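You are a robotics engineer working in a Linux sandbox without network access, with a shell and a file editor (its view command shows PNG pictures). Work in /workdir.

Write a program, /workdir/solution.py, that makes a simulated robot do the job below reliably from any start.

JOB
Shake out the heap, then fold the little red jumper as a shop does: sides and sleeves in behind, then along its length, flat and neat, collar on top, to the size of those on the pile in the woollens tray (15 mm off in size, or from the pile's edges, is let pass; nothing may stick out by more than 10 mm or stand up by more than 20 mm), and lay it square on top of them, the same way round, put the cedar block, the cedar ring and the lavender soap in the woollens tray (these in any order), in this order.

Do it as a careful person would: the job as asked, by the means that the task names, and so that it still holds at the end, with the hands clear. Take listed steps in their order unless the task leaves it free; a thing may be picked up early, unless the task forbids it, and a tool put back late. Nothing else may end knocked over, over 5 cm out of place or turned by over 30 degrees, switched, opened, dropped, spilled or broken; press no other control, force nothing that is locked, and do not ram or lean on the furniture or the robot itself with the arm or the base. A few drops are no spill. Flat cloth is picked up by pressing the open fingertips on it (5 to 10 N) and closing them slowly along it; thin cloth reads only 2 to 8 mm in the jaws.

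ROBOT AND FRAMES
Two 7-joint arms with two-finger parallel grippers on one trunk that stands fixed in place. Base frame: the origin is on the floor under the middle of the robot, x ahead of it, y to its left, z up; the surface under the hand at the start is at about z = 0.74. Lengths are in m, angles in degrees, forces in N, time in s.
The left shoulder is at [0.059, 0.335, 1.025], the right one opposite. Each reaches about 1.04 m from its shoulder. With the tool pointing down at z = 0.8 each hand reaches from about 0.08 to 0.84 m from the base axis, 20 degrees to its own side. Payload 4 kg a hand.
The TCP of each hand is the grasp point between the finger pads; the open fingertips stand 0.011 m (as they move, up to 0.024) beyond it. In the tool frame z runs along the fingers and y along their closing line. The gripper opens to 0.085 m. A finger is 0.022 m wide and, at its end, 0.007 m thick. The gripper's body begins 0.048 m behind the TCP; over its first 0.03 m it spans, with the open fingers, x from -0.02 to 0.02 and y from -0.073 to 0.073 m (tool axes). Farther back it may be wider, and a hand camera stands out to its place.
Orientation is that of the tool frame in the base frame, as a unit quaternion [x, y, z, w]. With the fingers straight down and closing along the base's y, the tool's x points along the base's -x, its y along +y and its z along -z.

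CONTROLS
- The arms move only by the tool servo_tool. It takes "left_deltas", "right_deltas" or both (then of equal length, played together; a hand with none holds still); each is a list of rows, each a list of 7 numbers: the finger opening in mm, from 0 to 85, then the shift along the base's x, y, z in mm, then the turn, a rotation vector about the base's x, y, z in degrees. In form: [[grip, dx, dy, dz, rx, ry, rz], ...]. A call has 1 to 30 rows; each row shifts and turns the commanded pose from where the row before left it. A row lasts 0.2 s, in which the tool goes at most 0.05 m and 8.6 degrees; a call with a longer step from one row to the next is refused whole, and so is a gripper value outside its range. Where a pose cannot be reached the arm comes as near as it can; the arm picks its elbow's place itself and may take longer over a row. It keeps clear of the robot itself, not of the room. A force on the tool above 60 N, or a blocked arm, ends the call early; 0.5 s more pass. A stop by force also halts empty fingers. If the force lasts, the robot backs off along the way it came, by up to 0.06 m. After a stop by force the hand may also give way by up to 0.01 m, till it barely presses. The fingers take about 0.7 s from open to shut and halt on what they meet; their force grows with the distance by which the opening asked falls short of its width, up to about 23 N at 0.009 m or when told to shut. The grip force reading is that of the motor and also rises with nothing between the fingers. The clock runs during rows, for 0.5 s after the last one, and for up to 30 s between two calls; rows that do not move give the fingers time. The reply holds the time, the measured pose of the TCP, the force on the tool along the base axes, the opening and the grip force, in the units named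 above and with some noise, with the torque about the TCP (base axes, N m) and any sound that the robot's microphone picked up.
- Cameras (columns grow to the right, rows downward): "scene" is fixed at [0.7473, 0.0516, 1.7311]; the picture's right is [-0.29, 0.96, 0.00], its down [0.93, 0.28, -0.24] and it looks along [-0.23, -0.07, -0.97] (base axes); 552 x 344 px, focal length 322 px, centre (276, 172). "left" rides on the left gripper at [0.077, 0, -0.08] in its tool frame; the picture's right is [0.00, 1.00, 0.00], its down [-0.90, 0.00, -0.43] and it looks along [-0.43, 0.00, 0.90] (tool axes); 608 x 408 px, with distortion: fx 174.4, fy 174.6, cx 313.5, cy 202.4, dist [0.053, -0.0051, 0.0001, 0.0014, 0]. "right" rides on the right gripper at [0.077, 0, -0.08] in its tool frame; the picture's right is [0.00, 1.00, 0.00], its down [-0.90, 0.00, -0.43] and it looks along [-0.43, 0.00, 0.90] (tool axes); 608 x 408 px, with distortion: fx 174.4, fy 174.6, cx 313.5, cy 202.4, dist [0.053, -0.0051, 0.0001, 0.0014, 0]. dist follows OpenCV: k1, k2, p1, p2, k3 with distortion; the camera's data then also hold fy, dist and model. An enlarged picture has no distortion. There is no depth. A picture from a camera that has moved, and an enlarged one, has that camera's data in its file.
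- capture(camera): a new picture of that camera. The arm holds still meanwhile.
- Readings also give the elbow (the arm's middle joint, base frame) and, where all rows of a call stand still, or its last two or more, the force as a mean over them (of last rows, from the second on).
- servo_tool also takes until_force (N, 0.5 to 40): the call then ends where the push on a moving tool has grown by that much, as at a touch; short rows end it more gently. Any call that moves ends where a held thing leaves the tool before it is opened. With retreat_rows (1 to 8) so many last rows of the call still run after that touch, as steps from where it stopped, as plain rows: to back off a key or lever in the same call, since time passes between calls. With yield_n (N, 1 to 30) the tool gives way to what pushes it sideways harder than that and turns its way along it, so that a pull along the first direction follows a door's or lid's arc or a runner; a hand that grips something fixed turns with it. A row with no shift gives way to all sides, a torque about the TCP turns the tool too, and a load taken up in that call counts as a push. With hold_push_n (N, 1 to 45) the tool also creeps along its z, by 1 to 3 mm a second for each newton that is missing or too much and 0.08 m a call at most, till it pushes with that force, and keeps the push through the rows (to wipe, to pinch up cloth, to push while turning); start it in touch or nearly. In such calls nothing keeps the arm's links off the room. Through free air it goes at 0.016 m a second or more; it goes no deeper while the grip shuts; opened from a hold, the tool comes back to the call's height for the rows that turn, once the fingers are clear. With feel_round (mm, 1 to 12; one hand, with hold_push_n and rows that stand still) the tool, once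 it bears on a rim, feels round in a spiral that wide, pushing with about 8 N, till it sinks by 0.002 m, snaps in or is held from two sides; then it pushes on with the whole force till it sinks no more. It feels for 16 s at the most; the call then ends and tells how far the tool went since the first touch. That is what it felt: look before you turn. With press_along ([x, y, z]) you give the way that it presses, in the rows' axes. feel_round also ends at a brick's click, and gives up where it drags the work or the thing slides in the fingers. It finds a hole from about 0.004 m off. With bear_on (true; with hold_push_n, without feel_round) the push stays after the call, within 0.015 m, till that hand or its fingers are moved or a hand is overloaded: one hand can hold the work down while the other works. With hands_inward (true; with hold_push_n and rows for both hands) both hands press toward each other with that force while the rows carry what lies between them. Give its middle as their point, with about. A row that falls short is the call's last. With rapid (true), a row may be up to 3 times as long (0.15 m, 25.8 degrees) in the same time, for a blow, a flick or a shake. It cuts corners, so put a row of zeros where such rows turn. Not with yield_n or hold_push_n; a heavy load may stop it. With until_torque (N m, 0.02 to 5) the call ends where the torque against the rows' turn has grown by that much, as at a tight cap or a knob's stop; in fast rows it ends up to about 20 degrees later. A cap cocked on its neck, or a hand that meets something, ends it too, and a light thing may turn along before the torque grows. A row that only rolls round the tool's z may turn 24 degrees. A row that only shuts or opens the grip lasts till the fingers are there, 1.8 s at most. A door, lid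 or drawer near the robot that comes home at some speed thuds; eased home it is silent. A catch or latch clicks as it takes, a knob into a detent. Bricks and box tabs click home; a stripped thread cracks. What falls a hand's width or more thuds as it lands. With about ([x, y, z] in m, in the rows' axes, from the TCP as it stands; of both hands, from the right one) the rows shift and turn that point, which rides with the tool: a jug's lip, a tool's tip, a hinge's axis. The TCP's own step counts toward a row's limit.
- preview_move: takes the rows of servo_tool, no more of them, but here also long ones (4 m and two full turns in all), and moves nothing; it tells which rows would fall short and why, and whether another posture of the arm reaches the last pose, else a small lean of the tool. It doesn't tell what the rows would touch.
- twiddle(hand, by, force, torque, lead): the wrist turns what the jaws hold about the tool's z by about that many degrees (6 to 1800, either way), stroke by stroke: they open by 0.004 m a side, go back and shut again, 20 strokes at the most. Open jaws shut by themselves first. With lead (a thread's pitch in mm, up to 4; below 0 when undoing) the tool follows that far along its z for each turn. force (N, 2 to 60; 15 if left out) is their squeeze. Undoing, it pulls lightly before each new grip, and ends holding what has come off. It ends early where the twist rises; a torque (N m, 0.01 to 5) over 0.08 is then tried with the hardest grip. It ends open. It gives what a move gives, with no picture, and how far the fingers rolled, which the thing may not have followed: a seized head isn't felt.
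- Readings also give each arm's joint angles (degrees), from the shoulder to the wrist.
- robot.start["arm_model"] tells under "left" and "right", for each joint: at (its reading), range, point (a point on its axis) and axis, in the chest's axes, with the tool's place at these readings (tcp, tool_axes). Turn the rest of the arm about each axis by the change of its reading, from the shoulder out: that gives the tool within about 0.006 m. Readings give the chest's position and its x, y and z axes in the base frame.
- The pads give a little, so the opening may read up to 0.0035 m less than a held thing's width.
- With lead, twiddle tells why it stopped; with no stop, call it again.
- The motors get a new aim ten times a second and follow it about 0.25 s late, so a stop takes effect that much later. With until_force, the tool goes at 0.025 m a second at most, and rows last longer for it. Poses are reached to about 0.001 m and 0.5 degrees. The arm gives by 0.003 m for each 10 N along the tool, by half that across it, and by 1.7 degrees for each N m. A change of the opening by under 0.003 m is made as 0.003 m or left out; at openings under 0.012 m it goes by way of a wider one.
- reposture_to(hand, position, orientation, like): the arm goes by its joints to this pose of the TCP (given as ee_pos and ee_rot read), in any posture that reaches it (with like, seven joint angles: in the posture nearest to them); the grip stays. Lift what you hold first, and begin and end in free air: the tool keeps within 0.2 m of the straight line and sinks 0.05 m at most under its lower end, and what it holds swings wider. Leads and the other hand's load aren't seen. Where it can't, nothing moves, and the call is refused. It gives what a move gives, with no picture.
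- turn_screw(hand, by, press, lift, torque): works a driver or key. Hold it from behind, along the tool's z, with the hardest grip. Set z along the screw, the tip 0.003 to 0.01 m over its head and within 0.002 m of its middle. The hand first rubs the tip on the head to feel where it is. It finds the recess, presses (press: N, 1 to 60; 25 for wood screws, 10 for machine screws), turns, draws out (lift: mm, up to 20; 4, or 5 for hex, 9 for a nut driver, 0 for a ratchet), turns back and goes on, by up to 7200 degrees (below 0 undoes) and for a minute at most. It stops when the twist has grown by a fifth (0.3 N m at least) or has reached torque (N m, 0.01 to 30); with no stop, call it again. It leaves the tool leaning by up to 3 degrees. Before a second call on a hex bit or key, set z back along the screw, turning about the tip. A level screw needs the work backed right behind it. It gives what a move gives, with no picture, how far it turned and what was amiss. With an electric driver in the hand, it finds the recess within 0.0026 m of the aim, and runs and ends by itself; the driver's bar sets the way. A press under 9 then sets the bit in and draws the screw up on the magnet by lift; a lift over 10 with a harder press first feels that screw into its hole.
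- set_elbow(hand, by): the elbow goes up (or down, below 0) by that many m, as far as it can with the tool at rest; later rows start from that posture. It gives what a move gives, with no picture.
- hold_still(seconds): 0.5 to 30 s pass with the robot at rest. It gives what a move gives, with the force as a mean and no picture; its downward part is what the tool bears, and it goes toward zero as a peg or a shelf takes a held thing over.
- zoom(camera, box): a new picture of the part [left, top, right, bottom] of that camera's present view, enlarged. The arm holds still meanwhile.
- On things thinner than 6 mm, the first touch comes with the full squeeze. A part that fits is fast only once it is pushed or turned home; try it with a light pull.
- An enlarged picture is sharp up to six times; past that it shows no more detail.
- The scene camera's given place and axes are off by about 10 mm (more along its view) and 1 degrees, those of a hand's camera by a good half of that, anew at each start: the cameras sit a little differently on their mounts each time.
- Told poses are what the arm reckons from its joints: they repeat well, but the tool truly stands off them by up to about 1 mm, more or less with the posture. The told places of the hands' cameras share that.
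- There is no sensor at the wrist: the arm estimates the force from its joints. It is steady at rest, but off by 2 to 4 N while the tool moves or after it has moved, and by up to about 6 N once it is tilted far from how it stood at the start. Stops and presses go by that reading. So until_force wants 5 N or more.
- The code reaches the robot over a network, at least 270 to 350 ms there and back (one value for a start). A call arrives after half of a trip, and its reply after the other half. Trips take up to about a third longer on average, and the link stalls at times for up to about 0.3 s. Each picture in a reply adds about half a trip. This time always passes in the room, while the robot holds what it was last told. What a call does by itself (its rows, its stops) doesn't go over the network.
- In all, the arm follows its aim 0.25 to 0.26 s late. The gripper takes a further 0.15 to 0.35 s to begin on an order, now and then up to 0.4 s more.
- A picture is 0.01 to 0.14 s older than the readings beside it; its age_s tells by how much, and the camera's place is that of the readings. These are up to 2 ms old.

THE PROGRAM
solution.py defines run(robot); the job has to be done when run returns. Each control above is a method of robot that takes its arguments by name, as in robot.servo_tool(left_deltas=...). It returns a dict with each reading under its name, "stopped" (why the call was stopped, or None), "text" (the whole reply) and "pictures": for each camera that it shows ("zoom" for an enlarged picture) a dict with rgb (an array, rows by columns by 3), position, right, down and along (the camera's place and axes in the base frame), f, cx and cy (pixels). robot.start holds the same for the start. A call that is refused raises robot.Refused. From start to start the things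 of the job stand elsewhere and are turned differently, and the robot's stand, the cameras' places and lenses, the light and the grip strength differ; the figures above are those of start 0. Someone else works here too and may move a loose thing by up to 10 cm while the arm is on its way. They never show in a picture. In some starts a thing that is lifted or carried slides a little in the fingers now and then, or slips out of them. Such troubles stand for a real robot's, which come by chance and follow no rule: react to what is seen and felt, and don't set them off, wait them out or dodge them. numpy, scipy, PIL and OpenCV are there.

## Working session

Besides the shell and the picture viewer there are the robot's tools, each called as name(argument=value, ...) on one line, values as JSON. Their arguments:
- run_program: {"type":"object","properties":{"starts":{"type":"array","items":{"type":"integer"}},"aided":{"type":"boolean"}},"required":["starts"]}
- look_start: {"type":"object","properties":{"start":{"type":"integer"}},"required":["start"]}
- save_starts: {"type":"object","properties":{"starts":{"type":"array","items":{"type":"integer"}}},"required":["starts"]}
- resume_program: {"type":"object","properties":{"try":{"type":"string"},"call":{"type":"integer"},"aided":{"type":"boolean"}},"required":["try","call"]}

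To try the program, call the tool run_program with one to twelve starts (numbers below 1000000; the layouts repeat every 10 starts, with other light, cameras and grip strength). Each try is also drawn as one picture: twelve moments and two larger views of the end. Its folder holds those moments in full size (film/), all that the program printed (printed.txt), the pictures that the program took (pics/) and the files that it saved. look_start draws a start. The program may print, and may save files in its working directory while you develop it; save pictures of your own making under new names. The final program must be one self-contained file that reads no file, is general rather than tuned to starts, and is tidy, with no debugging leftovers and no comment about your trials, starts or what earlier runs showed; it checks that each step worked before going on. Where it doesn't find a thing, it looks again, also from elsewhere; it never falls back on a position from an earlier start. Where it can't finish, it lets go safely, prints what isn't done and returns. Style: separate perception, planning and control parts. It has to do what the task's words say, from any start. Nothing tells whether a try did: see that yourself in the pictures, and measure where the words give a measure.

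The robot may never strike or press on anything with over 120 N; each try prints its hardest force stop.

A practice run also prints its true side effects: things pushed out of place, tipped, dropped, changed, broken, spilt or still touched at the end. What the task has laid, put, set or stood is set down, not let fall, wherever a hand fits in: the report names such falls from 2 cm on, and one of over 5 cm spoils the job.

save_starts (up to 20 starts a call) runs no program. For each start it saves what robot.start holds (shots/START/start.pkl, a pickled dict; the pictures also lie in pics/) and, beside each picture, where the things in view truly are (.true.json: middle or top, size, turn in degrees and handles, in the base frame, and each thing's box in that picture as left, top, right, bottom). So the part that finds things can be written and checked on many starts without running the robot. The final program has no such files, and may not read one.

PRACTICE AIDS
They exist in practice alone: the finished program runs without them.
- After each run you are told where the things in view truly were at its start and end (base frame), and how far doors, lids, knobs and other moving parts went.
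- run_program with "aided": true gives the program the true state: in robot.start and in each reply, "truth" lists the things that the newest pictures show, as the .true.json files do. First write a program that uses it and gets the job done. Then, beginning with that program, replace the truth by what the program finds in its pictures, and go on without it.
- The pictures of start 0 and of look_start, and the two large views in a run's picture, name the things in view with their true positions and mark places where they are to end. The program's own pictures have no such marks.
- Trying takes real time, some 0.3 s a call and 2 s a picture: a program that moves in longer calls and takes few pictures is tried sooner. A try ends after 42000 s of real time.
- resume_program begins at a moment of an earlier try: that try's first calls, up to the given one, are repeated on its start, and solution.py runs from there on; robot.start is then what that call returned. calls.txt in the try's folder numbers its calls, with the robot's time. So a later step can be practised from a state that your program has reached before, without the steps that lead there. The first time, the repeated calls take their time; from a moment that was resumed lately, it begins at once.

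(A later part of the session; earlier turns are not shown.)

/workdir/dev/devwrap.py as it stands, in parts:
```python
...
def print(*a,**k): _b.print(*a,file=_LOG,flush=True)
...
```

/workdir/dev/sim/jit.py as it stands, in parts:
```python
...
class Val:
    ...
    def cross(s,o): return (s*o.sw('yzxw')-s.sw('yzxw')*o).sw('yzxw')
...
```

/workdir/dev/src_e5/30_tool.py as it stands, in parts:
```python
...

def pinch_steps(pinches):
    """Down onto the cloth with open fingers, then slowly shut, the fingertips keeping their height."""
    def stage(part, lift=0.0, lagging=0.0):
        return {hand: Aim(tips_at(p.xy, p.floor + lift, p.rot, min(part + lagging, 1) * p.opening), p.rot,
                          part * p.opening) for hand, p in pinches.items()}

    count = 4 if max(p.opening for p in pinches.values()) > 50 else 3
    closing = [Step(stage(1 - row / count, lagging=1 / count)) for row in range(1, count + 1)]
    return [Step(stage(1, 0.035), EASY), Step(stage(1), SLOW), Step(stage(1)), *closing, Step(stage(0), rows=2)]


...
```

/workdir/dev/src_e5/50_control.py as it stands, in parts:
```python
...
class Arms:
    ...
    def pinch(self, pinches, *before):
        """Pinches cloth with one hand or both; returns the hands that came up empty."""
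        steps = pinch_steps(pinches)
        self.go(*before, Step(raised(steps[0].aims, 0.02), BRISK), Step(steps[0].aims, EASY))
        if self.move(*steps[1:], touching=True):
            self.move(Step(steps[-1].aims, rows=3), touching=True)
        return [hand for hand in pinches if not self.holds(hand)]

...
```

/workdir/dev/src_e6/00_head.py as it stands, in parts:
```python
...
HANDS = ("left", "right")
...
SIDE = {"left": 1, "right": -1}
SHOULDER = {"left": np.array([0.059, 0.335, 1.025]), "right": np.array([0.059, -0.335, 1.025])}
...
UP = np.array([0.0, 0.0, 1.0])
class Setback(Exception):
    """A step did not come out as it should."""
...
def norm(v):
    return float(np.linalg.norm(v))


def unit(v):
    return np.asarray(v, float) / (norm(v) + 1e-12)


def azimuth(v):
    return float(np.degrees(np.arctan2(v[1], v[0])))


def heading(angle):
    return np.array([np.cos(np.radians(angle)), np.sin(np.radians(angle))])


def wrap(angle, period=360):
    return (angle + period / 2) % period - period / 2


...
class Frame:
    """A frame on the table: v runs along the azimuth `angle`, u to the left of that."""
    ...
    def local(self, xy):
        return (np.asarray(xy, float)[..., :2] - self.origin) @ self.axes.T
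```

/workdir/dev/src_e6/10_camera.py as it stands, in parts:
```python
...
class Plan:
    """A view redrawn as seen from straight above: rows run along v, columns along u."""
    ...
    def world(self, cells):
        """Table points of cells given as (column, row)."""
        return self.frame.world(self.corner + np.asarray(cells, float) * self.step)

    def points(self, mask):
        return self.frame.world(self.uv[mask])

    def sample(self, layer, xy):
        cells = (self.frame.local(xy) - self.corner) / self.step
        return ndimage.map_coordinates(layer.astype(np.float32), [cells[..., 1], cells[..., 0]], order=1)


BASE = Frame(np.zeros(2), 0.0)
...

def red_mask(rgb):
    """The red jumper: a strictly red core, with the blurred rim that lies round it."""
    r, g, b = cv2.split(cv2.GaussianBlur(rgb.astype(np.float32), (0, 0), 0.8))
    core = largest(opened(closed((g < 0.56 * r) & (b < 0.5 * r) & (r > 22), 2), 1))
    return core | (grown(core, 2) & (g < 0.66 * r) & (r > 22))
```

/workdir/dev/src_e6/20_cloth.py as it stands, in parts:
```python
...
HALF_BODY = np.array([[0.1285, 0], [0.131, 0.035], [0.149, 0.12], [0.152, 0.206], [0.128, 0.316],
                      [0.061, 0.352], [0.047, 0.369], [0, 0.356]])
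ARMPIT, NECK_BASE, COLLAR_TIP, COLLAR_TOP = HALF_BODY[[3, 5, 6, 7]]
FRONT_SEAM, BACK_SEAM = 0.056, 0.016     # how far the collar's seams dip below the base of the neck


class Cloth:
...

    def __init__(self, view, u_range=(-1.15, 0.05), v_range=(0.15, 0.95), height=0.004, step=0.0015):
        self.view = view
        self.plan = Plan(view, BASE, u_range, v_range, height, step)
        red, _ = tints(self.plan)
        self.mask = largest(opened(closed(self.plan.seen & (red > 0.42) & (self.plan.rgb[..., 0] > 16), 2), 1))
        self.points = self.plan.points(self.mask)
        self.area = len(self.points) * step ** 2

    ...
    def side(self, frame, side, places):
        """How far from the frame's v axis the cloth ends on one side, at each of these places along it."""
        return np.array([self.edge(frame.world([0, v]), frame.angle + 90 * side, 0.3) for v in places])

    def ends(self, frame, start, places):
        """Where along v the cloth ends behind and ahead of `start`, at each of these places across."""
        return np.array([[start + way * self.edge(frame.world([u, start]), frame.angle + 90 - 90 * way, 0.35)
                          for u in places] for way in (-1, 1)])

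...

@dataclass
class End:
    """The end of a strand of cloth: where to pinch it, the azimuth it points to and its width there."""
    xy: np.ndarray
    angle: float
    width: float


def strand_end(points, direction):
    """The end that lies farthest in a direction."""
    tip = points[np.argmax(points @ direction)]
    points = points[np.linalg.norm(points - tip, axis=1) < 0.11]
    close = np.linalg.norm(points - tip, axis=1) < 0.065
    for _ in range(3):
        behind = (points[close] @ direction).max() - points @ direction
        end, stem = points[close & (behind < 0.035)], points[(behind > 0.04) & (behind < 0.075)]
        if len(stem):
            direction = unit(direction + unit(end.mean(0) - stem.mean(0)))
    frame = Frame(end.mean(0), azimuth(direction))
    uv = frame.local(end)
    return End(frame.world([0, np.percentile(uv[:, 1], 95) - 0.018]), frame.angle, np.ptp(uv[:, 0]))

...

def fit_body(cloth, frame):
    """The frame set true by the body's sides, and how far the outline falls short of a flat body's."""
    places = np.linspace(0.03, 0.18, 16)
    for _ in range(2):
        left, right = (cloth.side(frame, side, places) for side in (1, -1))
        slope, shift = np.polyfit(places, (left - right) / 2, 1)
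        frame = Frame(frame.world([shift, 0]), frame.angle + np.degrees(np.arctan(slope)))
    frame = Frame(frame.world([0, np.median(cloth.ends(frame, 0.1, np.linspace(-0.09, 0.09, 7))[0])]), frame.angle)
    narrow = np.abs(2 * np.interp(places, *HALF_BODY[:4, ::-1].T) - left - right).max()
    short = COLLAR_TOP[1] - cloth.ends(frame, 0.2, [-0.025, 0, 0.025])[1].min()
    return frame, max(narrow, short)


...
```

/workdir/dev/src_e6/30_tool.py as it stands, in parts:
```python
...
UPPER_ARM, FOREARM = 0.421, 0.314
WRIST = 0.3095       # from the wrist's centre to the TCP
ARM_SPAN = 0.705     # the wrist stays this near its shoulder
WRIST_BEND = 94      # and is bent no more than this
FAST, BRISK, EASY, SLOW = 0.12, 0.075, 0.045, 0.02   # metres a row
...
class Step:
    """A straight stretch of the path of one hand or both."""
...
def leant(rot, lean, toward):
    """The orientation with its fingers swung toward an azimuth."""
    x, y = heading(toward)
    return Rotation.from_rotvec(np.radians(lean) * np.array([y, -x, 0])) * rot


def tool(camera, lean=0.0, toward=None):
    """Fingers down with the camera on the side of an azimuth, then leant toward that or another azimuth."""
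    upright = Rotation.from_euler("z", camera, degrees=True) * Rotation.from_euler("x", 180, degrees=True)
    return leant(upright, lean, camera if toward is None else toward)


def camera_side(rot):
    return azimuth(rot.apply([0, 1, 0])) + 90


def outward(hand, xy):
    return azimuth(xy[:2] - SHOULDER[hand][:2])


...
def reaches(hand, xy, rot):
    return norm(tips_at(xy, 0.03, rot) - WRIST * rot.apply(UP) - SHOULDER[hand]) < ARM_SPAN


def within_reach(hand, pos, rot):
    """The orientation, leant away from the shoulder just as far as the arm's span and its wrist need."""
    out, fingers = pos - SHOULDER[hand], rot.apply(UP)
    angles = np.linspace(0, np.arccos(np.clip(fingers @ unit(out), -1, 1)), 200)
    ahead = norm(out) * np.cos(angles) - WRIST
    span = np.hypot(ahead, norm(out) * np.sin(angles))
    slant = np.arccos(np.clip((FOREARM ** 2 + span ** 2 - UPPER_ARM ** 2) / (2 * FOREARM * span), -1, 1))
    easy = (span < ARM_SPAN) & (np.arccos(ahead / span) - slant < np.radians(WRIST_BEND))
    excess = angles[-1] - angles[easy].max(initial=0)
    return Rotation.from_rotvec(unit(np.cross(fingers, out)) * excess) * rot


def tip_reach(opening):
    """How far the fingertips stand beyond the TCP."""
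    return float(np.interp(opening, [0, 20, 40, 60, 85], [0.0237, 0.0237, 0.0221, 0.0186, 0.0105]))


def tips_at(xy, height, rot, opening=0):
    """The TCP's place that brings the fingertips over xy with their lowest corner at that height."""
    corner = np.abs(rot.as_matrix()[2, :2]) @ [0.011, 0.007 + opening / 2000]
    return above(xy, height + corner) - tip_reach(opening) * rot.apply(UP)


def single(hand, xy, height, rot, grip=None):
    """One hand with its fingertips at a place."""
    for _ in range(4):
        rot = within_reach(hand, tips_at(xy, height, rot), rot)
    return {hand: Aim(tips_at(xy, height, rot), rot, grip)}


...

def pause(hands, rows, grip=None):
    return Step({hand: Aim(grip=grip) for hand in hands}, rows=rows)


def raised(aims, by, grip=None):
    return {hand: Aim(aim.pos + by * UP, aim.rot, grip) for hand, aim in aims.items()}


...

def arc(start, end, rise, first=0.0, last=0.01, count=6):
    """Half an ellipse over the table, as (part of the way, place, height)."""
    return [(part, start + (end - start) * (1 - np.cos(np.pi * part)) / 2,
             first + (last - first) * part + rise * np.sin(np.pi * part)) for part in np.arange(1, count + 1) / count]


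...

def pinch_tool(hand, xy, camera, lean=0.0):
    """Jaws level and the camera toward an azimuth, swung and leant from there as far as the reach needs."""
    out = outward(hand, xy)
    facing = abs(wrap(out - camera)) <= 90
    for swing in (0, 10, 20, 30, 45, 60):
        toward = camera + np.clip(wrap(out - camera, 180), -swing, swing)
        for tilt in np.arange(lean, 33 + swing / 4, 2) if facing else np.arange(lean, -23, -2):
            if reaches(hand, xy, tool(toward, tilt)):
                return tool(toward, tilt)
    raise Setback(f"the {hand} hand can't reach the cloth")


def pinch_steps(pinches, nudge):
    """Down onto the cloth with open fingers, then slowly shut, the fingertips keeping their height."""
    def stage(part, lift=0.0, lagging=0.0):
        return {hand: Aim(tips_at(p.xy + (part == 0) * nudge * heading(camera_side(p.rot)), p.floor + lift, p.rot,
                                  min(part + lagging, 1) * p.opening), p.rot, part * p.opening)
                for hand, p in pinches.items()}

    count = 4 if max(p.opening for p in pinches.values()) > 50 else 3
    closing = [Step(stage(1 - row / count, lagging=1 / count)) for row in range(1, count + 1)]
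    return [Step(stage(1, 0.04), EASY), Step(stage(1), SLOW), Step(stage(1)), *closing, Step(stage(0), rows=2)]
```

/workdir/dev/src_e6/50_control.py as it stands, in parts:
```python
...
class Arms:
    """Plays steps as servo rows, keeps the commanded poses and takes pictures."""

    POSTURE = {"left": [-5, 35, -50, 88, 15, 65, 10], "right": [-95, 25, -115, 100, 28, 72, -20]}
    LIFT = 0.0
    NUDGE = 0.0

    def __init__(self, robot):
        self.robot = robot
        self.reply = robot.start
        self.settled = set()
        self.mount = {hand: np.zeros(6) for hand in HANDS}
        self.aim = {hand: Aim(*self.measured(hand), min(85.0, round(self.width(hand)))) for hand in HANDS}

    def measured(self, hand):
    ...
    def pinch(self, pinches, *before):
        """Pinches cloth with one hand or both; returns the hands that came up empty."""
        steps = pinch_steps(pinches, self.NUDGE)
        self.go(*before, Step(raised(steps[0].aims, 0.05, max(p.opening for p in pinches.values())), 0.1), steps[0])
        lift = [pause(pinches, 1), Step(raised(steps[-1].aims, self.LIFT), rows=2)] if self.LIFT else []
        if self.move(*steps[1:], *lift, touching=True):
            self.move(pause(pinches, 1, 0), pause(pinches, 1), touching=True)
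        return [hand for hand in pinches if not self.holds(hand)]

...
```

View /tmp/a.png

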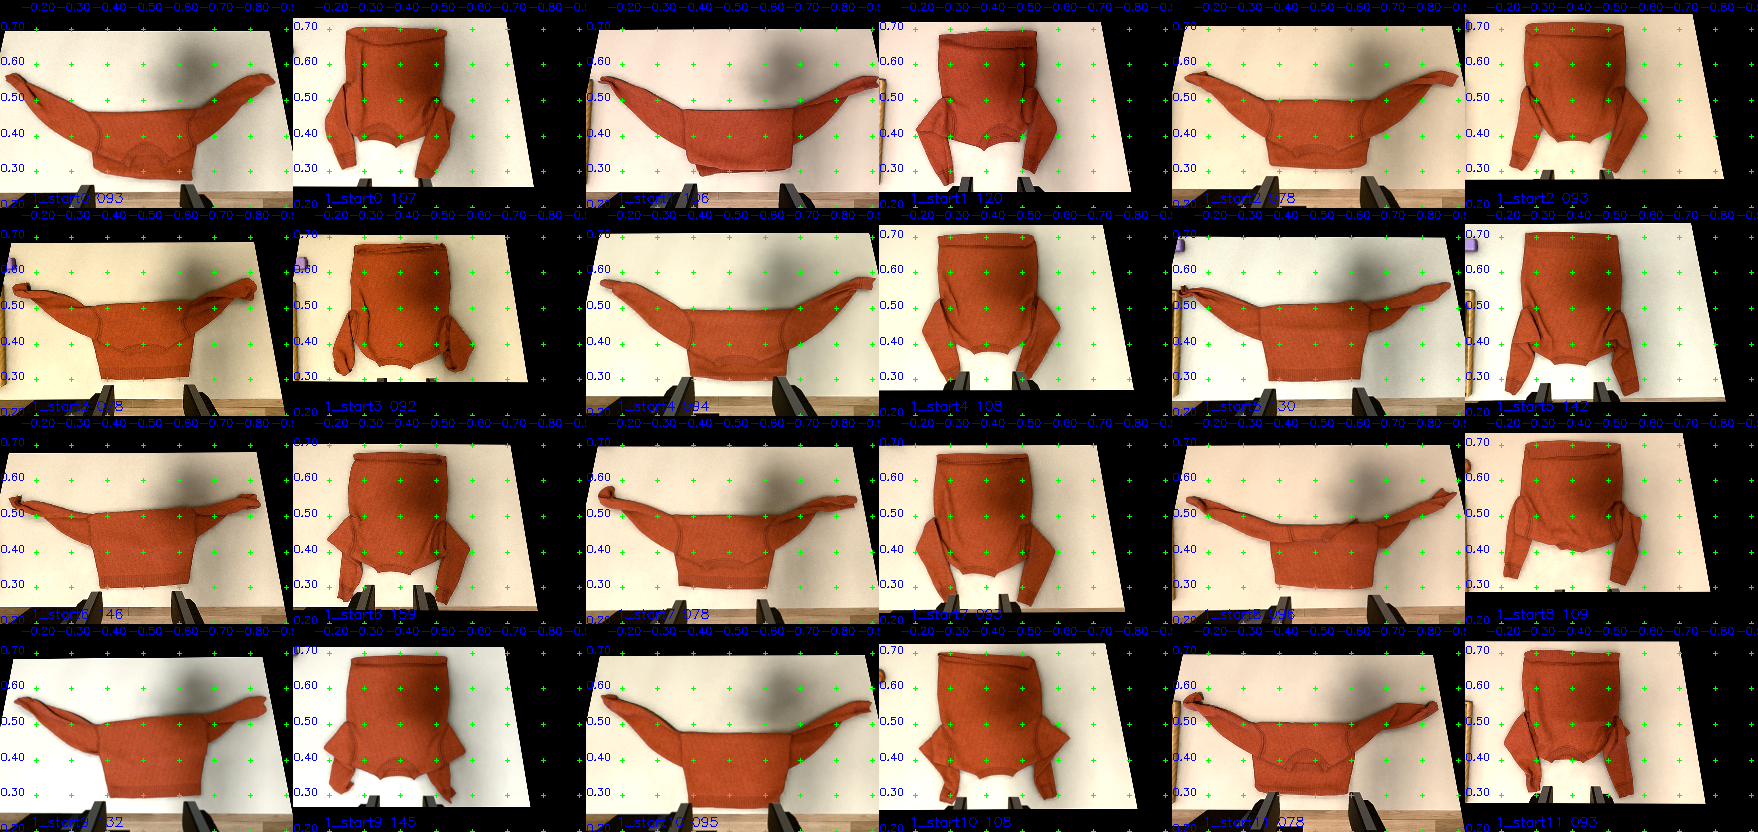

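```bash
cd /workdir/runs; for k in 0 1 2 3 4 5 6 7; do echo "== $k"; grep -E "capture right T|spread truth|^hem|^body" 011_start$k/log.txt | sed -E 's/T \[\[.*\]\] //' | cut -c1-150 | tail -22 | head -16; done; cat 011_start0/printed.txt | head -40
```

```text
== 0
[13] capture right [0.537, -0.288, 0.741] 0.2 0.828
[15] capture right [0.537, -0.288, 0.741] 0.2 0.828
[17] capture right [0.537, -0.288, 0.741] 0.2 0.828
[19] capture right [0.537, -0.288, 0.741] 0.2 0.828
[25] capture right [0.537, -0.288, 0.741] 0.2 0.828
[27] capture right [0.537, -0.288, 0.741] 0.2 0.828
[37] capture right [0.537, -0.288, 0.741] 0.2 0.828
[39] capture right [0.537, -0.288, 0.741] 0.2 0.828
[48] capture right [0.46, -0.247, 0.749] 0.22 0.816
[58] capture right [0.425, -0.558, 0.745] 0.42 0.782
[69] capture right [0.328, -0.517, 0.746] 0.62 0.767
hem (Frame(origin=array([ 0.297, -0.506]), angle=-8.310277167524205), 0.26983328186122635)
[80] capture right [0.388, -0.349, 0.742] 0.7 0.769
hem (Frame(origin=array([ 0.686, -0.398]), angle=-179.68169338854864), 0.270004166634517)
body Frame(origin=array([ 0.697, -0.399]), angle=np.float64(-184.30525142663)) 0.043999999999999984 [np.float32(0.0008123791), np.float32(-0.001873371
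[91] capture right [0.388, -0.355, 0.742] 0.71 0.775
== 1
[13] capture right [0.537, -0.288, 0.741] 0.2 0.828
[15] capture right [0.537, -0.288, 0.741] 0.2 0.828
[17] capture right [0.537, -0.288, 0.741] 0.2 0.828
[19] capture right [0.537, -0.288, 0.741] 0.2 0.828
[25] capture right [0.537, -0.288, 0.741] 0.2 0.828
[27] capture right [0.537, -0.288, 0.741] 0.2 0.828
[36] capture right [0.449, -0.255, 0.742] 0.28 0.814
[46] capture right [0.442, -0.476, 0.742] 0.42 0.792
[57] capture right [0.361, -0.48, 0.742] 0.56 0.78
hem None
[68] capture right [0.433, -0.494, 0.741] 0.49 0.774
[79] capture right [0.334, -0.518, 0.745] 0.6 0.766
hem (Frame(origin=array([ 0.304, -0.537]), angle=5.194428907734789), 0.24852062288671342)
[90] capture right [0.383, -0.431, 0.742] 0.71 0.772
hem (Frame(origin=array([ 0.682, -0.398]), angle=-178.3909910939526), 0.26710531630800616)
body Frame(origin=array([ 0.689, -0.395]), angle=np.float64(-178.2983067654526)) 0.04799999999999999 [np.float32(0.0034306722), np.float32(-0.00027680
== 2
[17] capture right [0.486, -0.276, 0.742] 0.2 0.81
[19] capture right [0.486, -0.276, 0.742] 0.2 0.81
[25] capture right [0.486, -0.276, 0.742] 0.2 0.81
[27] capture right [0.486, -0.276, 0.742] 0.2 0.81
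[36] capture right [0.482, -0.252, 0.742] 0.25 0.818
[46] capture right [0.44, -0.484, 0.742] 0.47 0.772
[57] capture right [0.351, -0.491, 0.747] 0.6 0.776
hem (Frame(origin=array([ 0.317, -0.499]), angle=0.658543177563601), 0.2610172408098745)
[68] capture right [0.381, -0.394, 0.742] 0.73 0.777
hem (Frame(origin=array([ 0.695, -0.398]), angle=-180.97653803576156), 0.26403834948734245)
body Frame(origin=array([ 0.706, -0.399]), angle=np.float64(-180.09625894344285)) 0.030999999999999972 [np.float32(0.010988024), np.float32(0.08437513
[79] capture right [0.388, -0.398, 0.742] 0.73 0.77
hem (Frame(origin=array([ 0.692, -0.397]), angle=-177.03906386583623), 0.2613489047231689)
body Frame(origin=array([ 0.698, -0.398]), angle=np.float64(-178.12142886463488)) 0.046999999999999986 [np.float32(0.012352918), np.float32(0.00154688
[86] capture right [0.388, -0.398, 0.742] 0.78 0.766
   spread truth 0.8
== 3
[25] capture right [0.486, -0.276, 0.742] 0.2 0.81
[27] capture right [0.486, -0.276, 0.742] 0.2 0.81
[36] capture right [0.481, -0.25, 0.742] 0.25 0.825
[46] capture right [0.463, -0.542, 0.742] 0.43 0.78
[57] capture right [0.384, -0.497, 0.746] 0.61 0.77
hem (Frame(origin=array([ 0.308, -0.5  ]), angle=1.06091169026422), 0.24304166309503397)
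[68] capture right [0.345, -0.379, 0.742] 0.74 0.78
hem (Frame(origin=array([ 0.685, -0.393]), angle=-178.64414002389333), 0.25357099597548616)
body Frame(origin=array([ 0.69 , -0.399]), angle=np.float64(-180.71213669120328)) 0.024186046511627868 [np.float32(-0.00087931205), np.float32(0.04030
[79] capture right [0.348, -0.404, 0.743] 0.76 0.771
hem (Frame(origin=array([ 0.686, -0.401]), angle=-177.6420940292831), 0.25521608491629205)
body Frame(origin=array([ 0.691, -0.404]), angle=np.float64(-179.66371424737065)) 0.02718604651162787 [np.float32(0.0018300044), np.float32(0.08190498
[86] capture right [0.355, -0.464, 0.742] 0.82 0.776
   spread truth 0.8
[98] capture right [0.376, -0.299, 0.742] 0.56 0.779
[104] capture right [0.381, -0.298, 0.742] 0.5 0.779
== 4
[13] capture right [0.486, -0.276, 0.742] 0.2 0.81
[15] capture right [0.486, -0.276, 0.742] 0.2 0.81
[17] capture right [0.486, -0.276, 0.742] 0.2 0.81
[19] capture right [0.486, -0.276, 0.742] 0.2 0.81
[25] capture right [0.486, -0.276, 0.742] 0.2 0.81
[27] capture right [0.486, -0.276, 0.742] 0.2 0.81
[37] capture right [0.486, -0.276, 0.742] 0.2 0.81
[39] capture right [0.486, -0.276, 0.742] 0.2 0.81
[48] capture right [0.48, -0.248, 0.742] 0.27 0.821
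[58] capture right [0.425, -0.537, 0.741] 0.48 0.771
[70] capture right [0.341, -0.514, 0.746] 0.65 0.763
hem (Frame(origin=array([ 0.305, -0.524]), angle=1.6554865391192948), 0.25960835887929345)
[81] capture right [0.372, -0.406, 0.743] 0.75 0.768
hem (Frame(origin=array([ 0.692, -0.391]), angle=-179.0122396003602), 0.2610387902209172)
body Frame(origin=array([ 0.7  , -0.397]), angle=np.float64(-178.70892514097156)) 0.029790697674418554 [np.float32(0.0027298273), np.float32(0.0727763
[92] capture right [0.377, -0.41, 0.742] 0.74 0.77
== 5
[17] capture right [0.393, -0.342, 0.741] 0.2 0.828
[19] capture right [0.393, -0.342, 0.741] 0.2 0.828
[25] capture right [0.393, -0.342, 0.741] 0.2 0.828
[27] capture right [0.393, -0.342, 0.741] 0.2 0.828
[36] capture right [0.426, -0.271, 0.741] 0.31 0.823
[46] capture right [0.404, -0.567, 0.742] 0.49 0.772
[57] capture right [0.46, -0.576, 0.768] 0.41 0.783
hem None
[67] capture right [0.448, -0.521, 0.743] 0.4 0.778
[78] capture right [0.352, -0.504, 0.746] 0.61 0.765
hem None
[88] capture right [0.505, -0.531, 0.741] 0.42 0.776
[99] capture right [0.383, -0.51, 0.742] 0.63 0.765
hem (Frame(origin=array([ 0.303, -0.498]), angle=-1.4210854715202004e-14), 0.24749999999999994)
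[110] capture right [0.347, -0.393, 0.743] 0.8 0.785
hem (Frame(origin=array([ 0.709, -0.403]), angle=-182.41465652085083), 0.24922128721279008)
== 6
[58] capture right [0.409, -0.57, 0.742] 0.5 0.774
[69] capture right [0.47, -0.532, 0.773] 0.37 0.784
hem None
[80] capture right [0.471, -0.543, 0.746] 0.45 0.781
[92] capture right [0.335, -0.516, 0.742] 0.53 0.767
hem None
[102] capture right [0.505, -0.518, 0.742] 0.4 0.775
[113] capture right [0.418, -0.519, 0.742] 0.6 0.771
hem (Frame(origin=array([ 0.307, -0.511]), angle=2.792702365713282), 0.2462925090212855)
[124] capture right [0.347, -0.391, 0.742] 0.79 0.766
hem (Frame(origin=array([ 0.678, -0.408]), angle=-181.30938981941057), 0.262568562474642)
body Frame(origin=array([ 0.687, -0.408]), angle=np.float64(-182.26563499105322)) 0.025488372093023237 [np.float32(0.00082880765), np.float32(0.093416
[131] capture right [0.347, -0.391, 0.742] 0.81 0.765
   spread truth 0.86
[143] capture right [0.361, -0.373, 0.742] 0.64 0.778
[149] capture right [0.361, -0.373, 0.742] 0.63 0.777
== 7
[15] capture right [0.486, -0.276, 0.742] 0.2 0.81
[17] capture right [0.486, -0.276, 0.742] 0.2 0.81
[19] capture right [0.486, -0.276, 0.742] 0.2 0.81
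[25] capture right [0.486, -0.276, 0.742] 0.2 0.81
[27] capture right [0.486, -0.276, 0.742] 0.2 0.81
[36] capture right [0.5, -0.247, 0.741] 0.28 0.818
[46] capture right [0.423, -0.518, 0.741] 0.47 0.779
[57] capture right [0.371, -0.491, 0.747] 0.62 0.766
hem (Frame(origin=array([ 0.314, -0.488]), angle=-3.12213046211572), 0.24786790837056746)
[68] capture right [0.349, -0.384, 0.745] 0.79 0.769
hem (Frame(origin=array([ 0.689, -0.395]), angle=-179.3259631020155), 0.25501764644824093)
body Frame(origin=array([ 0.692, -0.401]), angle=np.float64(-181.2253762114818)) 0.02818604651162787 [np.float32(0.00064218417), np.float32(0.0512416)
[79] capture right [0.358, -0.37, 0.742] 0.84 0.766
hem (Frame(origin=array([ 0.71 , -0.407]), angle=-184.55995008741186), 0.24527637472859065)
body Frame(origin=array([ 0.712, -0.404]), angle=np.float64(-183.4520301616)) 0.018186046511627862 [np.float32(0.00026694228), np.float32(0.018406387)
[86] capture right [0.364, -0.431, 0.742] 0.85 0.769
EXC AttributeError: 'NoneType' object has no attribute 'xy'
```

```bash
cd /workdir/dev; python - <<'E'
import re
p='src/20_cloth.py'; s=open(p).read()
s=s[:s.index('def fit_body')]
s=s.replace('''ARMPIT, NECK_BASE, COLLAR_TIP, COLLAR_TOP = HALF_BODY[[3, 5, 6, 7]]
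FRONT_SEAM, BACK_SEAM = 0.056, 0.016     # how far the collar's seams dip below the base of the neck
''','''NECK_BASE, COLLAR_TIP, COLLAR_TOP = HALF_BODY[5:]
''')
s=s.replace("u_range=(-1.15, 0.05), v_range=(0.15, 0.95), height=0.004, step=0.0015):\n        self.view = view\n        self.plan = Plan(view, BASE, u_range, v_range, height, step)",
            "height, step=0.0015):\n        self.view = view\n        self.plan = Plan(view, BASE, (-1.15, 0.3), (0.15, 0.95), height, step)")
s+='''def centred(cloth, frame, places):
    """The frame set true by the cloth's two sides at these places along it, and moved to its hem."""
    for _ in range(2):
        left, right = (cloth.side(frame, side, places) for side in (1, -1))
        shift, slope = least_squares(lambda x: x[0] + x[1] * places - (left - right) / 2, [0, 0],
                                     loss="soft_l1", f_scale=0.002).x
        frame = Frame(frame.world([shift, 0]), frame.angle + np.degrees(np.arctan(slope)))
    return Frame(frame.world([0, np.median(cloth.ends(frame, 0.1, np.linspace(-0.05, 0.05, 7))[0])]), frame.angle)


def fit_collar(cloth, frame):
    """The jumper's frame as its collar and shoulders give it, and how badly their outline fits."""
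    mask = cloth.mask.astype(np.uint8)
    depth = cloth.plan.step * (cv2.distanceTransform(mask, cv2.DIST_L2, 3) - cv2.distanceTransform(1 - mask, cv2.DIST_L2, 3))
    half = HALF_BODY[4:] - COLLAR_TOP
    along = np.r_[0, np.cumsum(np.linalg.norm(np.diff(half, axis=0), axis=1))]
    half = np.transpose([np.interp(np.linspace(0.05, along[-1], 16), along, column) for column in half.T])
    outline = np.vstack([half, half * [-1, 1]])
    top = np.median(cloth.ends(frame, 0.2, [-0.02, 0, 0.02])[1])
    best = min((least_squares(lambda x: cloth.plan.sample(depth, Frame(x[:2], x[2]).world(outline)) / 0.002,
                              [*frame.world([u, top]), frame.angle % 360 + 360], loss="soft_l1",
                              x_scale=[0.01, 0.01, 5], diff_step=1e-3) for u in np.linspace(-0.05, 0.05, 5)),
               key=lambda fit: fit.cost)
    collar = Frame(best.x[:2], frame.angle + wrap(best.x[2] - frame.angle))
    return Frame(collar.world(-COLLAR_TOP), collar.angle), best.cost / len(outline)


def front_seam(view, frame, height):
    """How clearly the deep curve shows that the collar's seam has on the front alone."""
    plan = Plan(view, frame, (-0.09, 0.09), (0.24, 0.39), height)
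    light = np.log(plan.rgb[..., 0] + 4)
    lines = np.clip(cv2.GaussianBlur(light, (0, 0), 4) - cv2.GaussianBlur(light, (0, 0), 1.3), -0.1, 0.1)
    turns = np.radians(np.linspace(-42, 42, 31))
    shift, dip, radius = (values.reshape(-1, 1) for values in np.meshgrid(
        np.arange(-0.016, 0.017, 0.002), np.arange(0.028, 0.066, 0.001), [0.04, 0.05, 0.06, 0.07]))
    seams = np.stack([shift + 0.058 * np.sin(turns), NECK_BASE[1] - dip + radius * (1 - np.cos(turns))], -1)
    return float(np.percentile(plan.sample(lines, frame.world(seams)), 25, axis=1).max())


@dataclass
class Body:
    """The jumper lying at full length: its frame by the hem and by the collar, and how well it lies."""
    cloth: Cloth
    hem: Frame
    collar: Frame
    collar_misfit: float
    seam: float

    @classmethod
    def measure(cls, cloth, frame, places):
        hem = centred(cloth, frame, places)
        collar, misfit = fit_collar(cloth, hem)
        return cls(cloth, hem, collar, misfit, front_seam(cloth.view, collar, cloth.plan.height))

    @property
    def neck(self):
        """The top of the collar, in the hem's frame."""
        return self.hem.local(self.collar.world(COLLAR_TOP))

    @property
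    def shows_collar(self):
        return self.collar_misfit < 1.7

    @property
    def front_up(self):
        return self.seam > 0.012

    def widths(self, places):
        return sum(self.cloth.side(self.hem, side, places) for side in (1, -1))

    def lies_flat(self):
        places = np.linspace(0.03, 0.13, 6)
        narrow = (2 * np.interp(places, *HALF_BODY[:4, ::-1].T) - self.widths(places)).max()
        return (self.shows_collar and narrow < 0.04 and abs(self.neck[0]) < 0.025 and self.neck[1] > 0.335
                and abs(self.collar.angle - self.hem.angle) < 12)


def extent(cloth, frame):
    """The least and the greatest u and v that the cloth takes up in a frame."""
    return np.percentile(frame.local(cloth.outline()), [0.5, 99.5], axis=0)
'''
open(p,'w').write(s)

p='src/10_camera.py'; s=open(p).read(); s=s[:s.index('\n\ndef red_mask')]; open(p,'w').write(s)

p='src/30_tool.py'; s=open(p).read()
s=s.replace('''ARM_SPAN = 0.705     # the wrist stays this near its shoulder
WRIST_BEND = 94      # and is bent no more than this''','''ARM_SPAN = (0.295, 0.705)    # the wrist stays between these distances from its shoulder
WRIST_BEND = 94              # and is bent no more than this''')
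s=s.replace("WRIST = 0.3095       # from","WRIST = 0.3095               # from")
s=s.replace("WRIST * rot.apply(UP) - SHOULDER[hand]) < ARM_SPAN","WRIST * rot.apply(UP) - SHOULDER[hand]) < ARM_SPAN[1]").replace("    return norm(tips_at(xy, 0.03","    return ARM_SPAN[0] < norm(tips_at(xy, 0.03")
a=s.index('def within_reach'); b=s.index('def tip_reach')
s=s[:a]+'''def within_reach(hand, pos, rot):
    """The orientation, leant from or toward the shoulder just as far as the arm's span and its wrist need."""
    out, fingers = pos - SHOULDER[hand], rot.apply(UP)
    leans = np.radians(np.arange(-100, 30, 0.25))
    angles = np.maximum(np.arccos(np.clip(fingers @ unit(out), -1, 1)) + leans, 0)
    ahead = norm(out) * np.cos(angles) - WRIST
    span = np.hypot(ahead, norm(out) * np.sin(angles))
    slant = np.arccos(np.clip((FOREARM ** 2 + span ** 2 - UPPER_ARM ** 2) / (2 * FOREARM * span), -1, 1))
    easy = (ARM_SPAN[0] < span) & (span < ARM_SPAN[1]) & (np.arccos(ahead / span) - slant < np.radians(WRIST_BEND))
    lean = min(leans[easy], key=abs, default=leans[np.argmin(span)])
    return Rotation.from_rotvec(unit(np.cross(out, fingers)) * lean) * rot


'''+s[b:]
a=s.index('@dataclass\nclass Hold'); b=s.index('def pause')
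s=s[:a]+'''@dataclass
class Hold:
    """Cloth between both hands: how far apart they are, and the side of each one's camera,
    counted from their line, which runs from the right hand to the left one."""
    span: float
    cameras: dict

    def between(self, points, lean=12.0, pitch=0.0):
        """The fingertips at points (x, y, height); they lean together and, by `pitch`, to the line's right."""
        line, aims = azimuth(points["left"] - points["right"]), {}
        for hand, point in points.items():
            rot = leant(tool(line + self.cameras[hand], lean, line + 90 + 90 * SIDE[hand]), pitch, line - 90)
            aims.update(single(hand, point[:2], point[2], rot))
        return aims

    def at(self, middle, height, line=90.0, **leans):
        half = self.span / 2 * heading(line)
        return self.between({hand: np.r_[middle + SIDE[hand] * half, height] for hand in HANDS}, **leans)


'''+s[b:]
a=s.index('def arc('); b=s.index('REST = ')
s=s[:a]+s[b:]
a=s.index('def pinch_tool'); b=s.index('def pinch_steps')
s=s[:a]+'''def pinch_tool(hand, xy, camera, lean=0.0):
    """Jaws level and the camera toward an azimuth, swung and leant from there as little as the reach needs."""
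    off = wrap(outward(hand, xy) - camera, 180)
    choices = [(np.clip(off, -swing, swing), tilt) for swing in range(0, 61, 5) for tilt in range(-22, 44, 2)]
    for swing, tilt in sorted(choices, key=lambda choice: 2 * abs(choice[0]) + abs(choice[1] - lean)):
        if reaches(hand, xy, tool(camera + swing, tilt)):
            return tool(camera + swing, tilt)
    raise Setback(f"the {hand} hand can't reach the cloth")


'''+s[b:]
s=s.replace("def pinch_steps(pinches, nudge):","def pinch_steps(pinches):").replace('''tips_at(p.xy + (part == 0) * nudge * heading(camera_side(p.rot)), p.floor + lift, p.rot,
                                  min(part + lagging, 1) * p.opening), p.rot, part * p.opening)
                for hand, p in pinches.items()}''','''tips_at(p.xy, p.floor + lift, p.rot, min(part + lagging, 1) * p.opening),
                          p.rot, part * p.opening) for hand, p in pinches.items()}''')
open(p,'w').write(s)

p='src/50_control.py'; s=open(p).read()
s=s.replace("    LIFT = 0.0\n    NUDGE = 0.0\n","").replace("pinch_steps(pinches, self.NUDGE)","pinch_steps(pinches)")
s=s.replace("        lift = [pause(pinches, 1), Step(raised(steps[-1].aims, self.LIFT), rows=2)] if self.LIFT else []\n","").replace("*steps[1:], *lift, touching","*steps[1:], touching")
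open(p,'w').write(s)
E
cd /workdir/runs; python - <<'E'
# pinch-time analysis of run 011: real seconds per kind of call
import re,numpy as np
for k in range(12):
    L=open(f'011_start{k}/log.txt').read().split('\n')
    out=[]
    for l in L:
        m=re.match(r'\[(\d+)\] (servo|repos) n(\d+)(r?) (\d+)s',l)
        if m and int(m[5])>=20: 
            w=re.findall(r' w([\d.]+)',l); out.append(f"{m[3]}{m[4]}:{m[5]}"+('*' if w and min(map(float,w))<12 else ''))
        elif l.startswith(('strand','hem','body')): out.append('|'+l[0]+'|')
    print(k,['nudge','lift','nudge'][k%3],' '.join(out),[l for l in L if l.startswith('real')])
E
```

```text
0 nudge 0:25 0:26 3:94 1:269 9r:196* 9r:208* 9r:206* 9r:143 |s| 10:80* 8r:116* 8r:109* 8r:186* 8r:195 |s| 10:112* 9r:162* 9r:163* 9:139* 8:86 |h| 9:83* 11r:117* 11r:139* 11r:121* 11r:102 |h| |b| 9:73* 11r:156* 11r:147* 11r:158* 11r:112 |h| |b| 10:113* 7r:130 ['real 4399']
1 lift 0:22 0:20 3:33 1:302* 9r:185* 9r:230* 9r:199* 9r:140 |s| 13:143* 8r:120* 8r:142* 8r:172* 8r:199 |s| 13:114* 9r:156* 9r:190* 9:141* 8:80 |h| 2:47* 9r:101* 8r:95* 8r:90* 8r:96* 8:54 |s| 13:103* 9r:188* 9r:187* 9:166* 8:65 0:20 |h| 12:321* 11r:103* 11r:89* 11r:128* 11r:97 |h| |b| 12:289* 11r:84* 11r:106* 11r:125* 11r:96 |h| |b| 12:265* 12r:82* 12r:128* 11:79* 8:92 ['real 6443']
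2 nudge 0:25 0:25 1:198* 9r:188* 9r:217* 9r:200* 9r:188 |s| 10:81* 8r:103* 8r:99* 8r:117* 7r:131 |s| 10:149* 9r:204* 9r:163* 9:178* 8:76 |h| 9:83* 11r:134* 11r:96* 11r:105* 11r:137 |h| |b| 9:77* 11r:105* 11r:80* 11r:85* 11r:140 |h| |b| 10:91* 10r:142* 10r:78 10:84* 9r:94* 8r:126* 8r:108* 8:82* 8:78 9:138* 12:133 10:43* 8r:84* 8r:87* 8:123* 8:100 9:107* 12:126 9:107* 12:109 9:104* 10:118* 9:82 9r:24 9:75* 11:83 10:96* 11:86* 10:80* 10:81* 10:93 2:26 2:27 2:29 ['real 7365']
3 nudge 0:25 0:26 3:20 1:320* 9r:173* 9r:218* 9r:210* 9r:174 |s| 10:65* 8r:91* 8r:92* 8r:87* 7r:169 |s| 10:230* 9r:162* 9r:209* 9:174* 8:78 |h| 9:99* 11r:95* 11r:110* 11r:123* 11r:104 |h| |b| 9:74* 11r:95* 11r:133* 11r:114* 11r:134 |h| |b| 10:121* 10r:143* 10:99 10:87* 11r:154* 8r:159* 7:134* 8:137* 8:87 9:84* 12:100 10:85* 8:109* 8:111* 8:112* 8:112 9:85* 12:128 9:60* 12:81 9:60* 12:80 9:78* 9:70* 9:103 6r:29 10:71* 11:108 10:105* 2:34* 11r:107 10:141* 2:28* 8:46 ['real 7626']
4 lift 0:24 3:30 1:190* 9r:190* 9r:234* 9r:208* 9r:187 |s| 13:78* 8r:105* 8r:92* 8r:96* 7r:152 |s| 13:71 2:154* 9r:150* 9r:136* 9:187* 8:69 |h| 12:172* 12r:107* 11r:97* 11r:150* 11r:109 |h| |b| 12:353* 12r:187* 11r:136* 11r:131* 11r:102 |h| |b| 12:174* 12r:133* 12r:174* 11:192* 8:78 ['real 5267']
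5 nudge 0:23 0:21 3:36 1:281 9r:196 9r:229* 9r:222* 9r:158 |s| 10:188* 8r:106* 8r:139* 8r:151* 7r:149 |s| 10:104* 9r:157* 9r:182* 9:160* 8:81 |h| 10:40* 9r:111* 8r:125* 8r:116* 8r:95* 8:55 |s| 10:75* 9r:160* 9r:169* 9:181* 8:65 |h| 10:61* 9r:104* 8r:107* 8r:110* 8r:86* 8:62 |s| 10:231* 9r:139* 9r:94* 9:127* 8:44 |h| 9:91* 12r:113* 11r:84* 11r:83* 11r:97 |h| |b| 9:70* 12r:80* 11r:66* 11r:81* 11r:61 |h| |b| 10:63* 10r:70* 9:37 9:42* 12:58 ['real 6730']
6 nudge 0:23 3:53 1:292 9r:261 9r:269 9r:196 9r:157 0:26 |s| 10:69* 8r:131* 8r:162* 8r:182* 7r:131 |s| 10:125* 9r:191* 9r:148* 9:132* 8:85 |h| 2:52* 9r:147* 8r:78* 8r:98* 8r:74* 8:47 |s| 10:33 2:87* 9r:155* 9r:149* 9:151* 8:73 |h| 10:48* 9r:117* 8r:90* 8r:95* 8r:81* 8:78 |s| 10:114* 9r:167* 9r:158* 9:157* 8:78 |h| 9:93* 12r:106* 11r:84* 11r:106* 11r:66 |h| |b| 10:36* 10r:115* 10r:56 10:42* 12r:88* 8:76* 8:69* 8:64* 8:36 9:64* 12:69 10:27* 8r:89* 8:58* 8:85* 8:41 9:49* 12:77 9:52* 12:81 9:45* 12:68 9:55* 10:64* 10:84 10:192* 11:94 10:108* 11:137 10:113* 11:84* 11:82* 10:66* 10:84 2:21 2:20 2:25 ['real 9006']
7 lift 0:20 3:32 1:252* 9r:163* 9r:213* 9r:189* 9r:164 |s| 13:87* 8r:106* 8r:115* 8r:82* 7r:125 7:31 |s| 13:199* 9r:200* 9r:145* 9:196* 8:72 |h| 12:269* 12r:110* 11r:102* 11r:93* 11r:85 |h| |b| 12:281* 12r:134* 11r:112* 11r:113* 11r:80 |h| |b| 13:76* 10:140* 10:89 13:94* 12:120* 8:143* 8r:124* 8:91* 8:49 12:225* 12:88 13:100* 8r:95* 8:92* 8:106* 8:73 12:179* 9:75* 8:90 10r:25 13:161* 11r:99 13:122* 11r:117 13:117* 8:82 ['real 7249']
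8 nudge 0:21 0:20 3:45 1:210* 9r:197* 9r:236* 9r:174* 9r:153 |s| 10:56* 8r:104* 8r:106* 8r:89* 7r:168 |s| 10:118 2:291* 9r:150* 9r:178* 9:137* 8:68 |h| 9:100* 11r:130* 11r:133* 11r:100* 11r:93 |h| |b| 9:86* 11r:132* 11r:144* 11r:127* 11r:139 |h| |b| 9:116* 12r:156* 12r:124* 11:129* 8:67 ['real 4931']
9 nudge 0:22 0:21 3:36 1:235* 9r:199* 9r:250* 9r:179* 9r:176 0:30 |s| 10:68* 8r:136* 8r:106* 8r:91* 8r:200 |s| 10:110* 9r:160* 9r:151* 9:177* 8:66 |h| 10:59* 9r:97* 8r:81* 8r:81* 8r:89* 8:104 |s| 10:60* 9r:123* 9r:130* 9:183* 8:74 |h| 10:60* 9r:118* 8r:105* 8r:95* 8r:114* 8:108 |s| 10:66 2:93* 9r:225* 9r:163* 9:143* 8:65 |h| 9:101* 11r:95* 11r:110* 11r:109* 11r:69 |h| |b| 9:85* 12r:90* 12r:89* 11:102* 8:41 ['real 6329']
10 lift 0:23 0:22 3:44 1:280* 9r:205* 9r:259* 9r:215* 9r:148 0:28 |s| 13:97* 8r:124* 8r:110* 8r:206* 7r:153 |s| 13:56 2:258* 9r:154* 9r:122* 9:136* 8:63 |h| 12:344* 11r:96* 11r:87* 11r:160* 11r:129 |h| |b| 13:94* 10:151* 10:83 13:59* 11r:136* 8:110* 8r:102* 8:113* 8:77 13:80* 8r:126* 8r:84* 8:124* 8:75 12:164* 12:103 12:138* 12:100 12:441* 12:80 12:103* 12:86 12:212* 11:81* 11:79 13:119* 2:44* 11:110* 11:96* 10:85* 10:64 3:23 2:24 2:31 ['real 7989']
11 nudge 0:26 0:24 3:26 1:275* 9r:198* 9r:251* 9r:190* 9r:175 |s| 10:78* 8r:118* 8r:117* 8r:144* 8r:211 |s| 10:168* 9r:151* 9r:174* 9:169* 8:83 |h| 9:92* 11r:119* 11r:121* 11r:99* 11r:106 |h| |b| 9:67* 12r:142* 12r:195* 11:190* 8:81 ['real 4322']
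```

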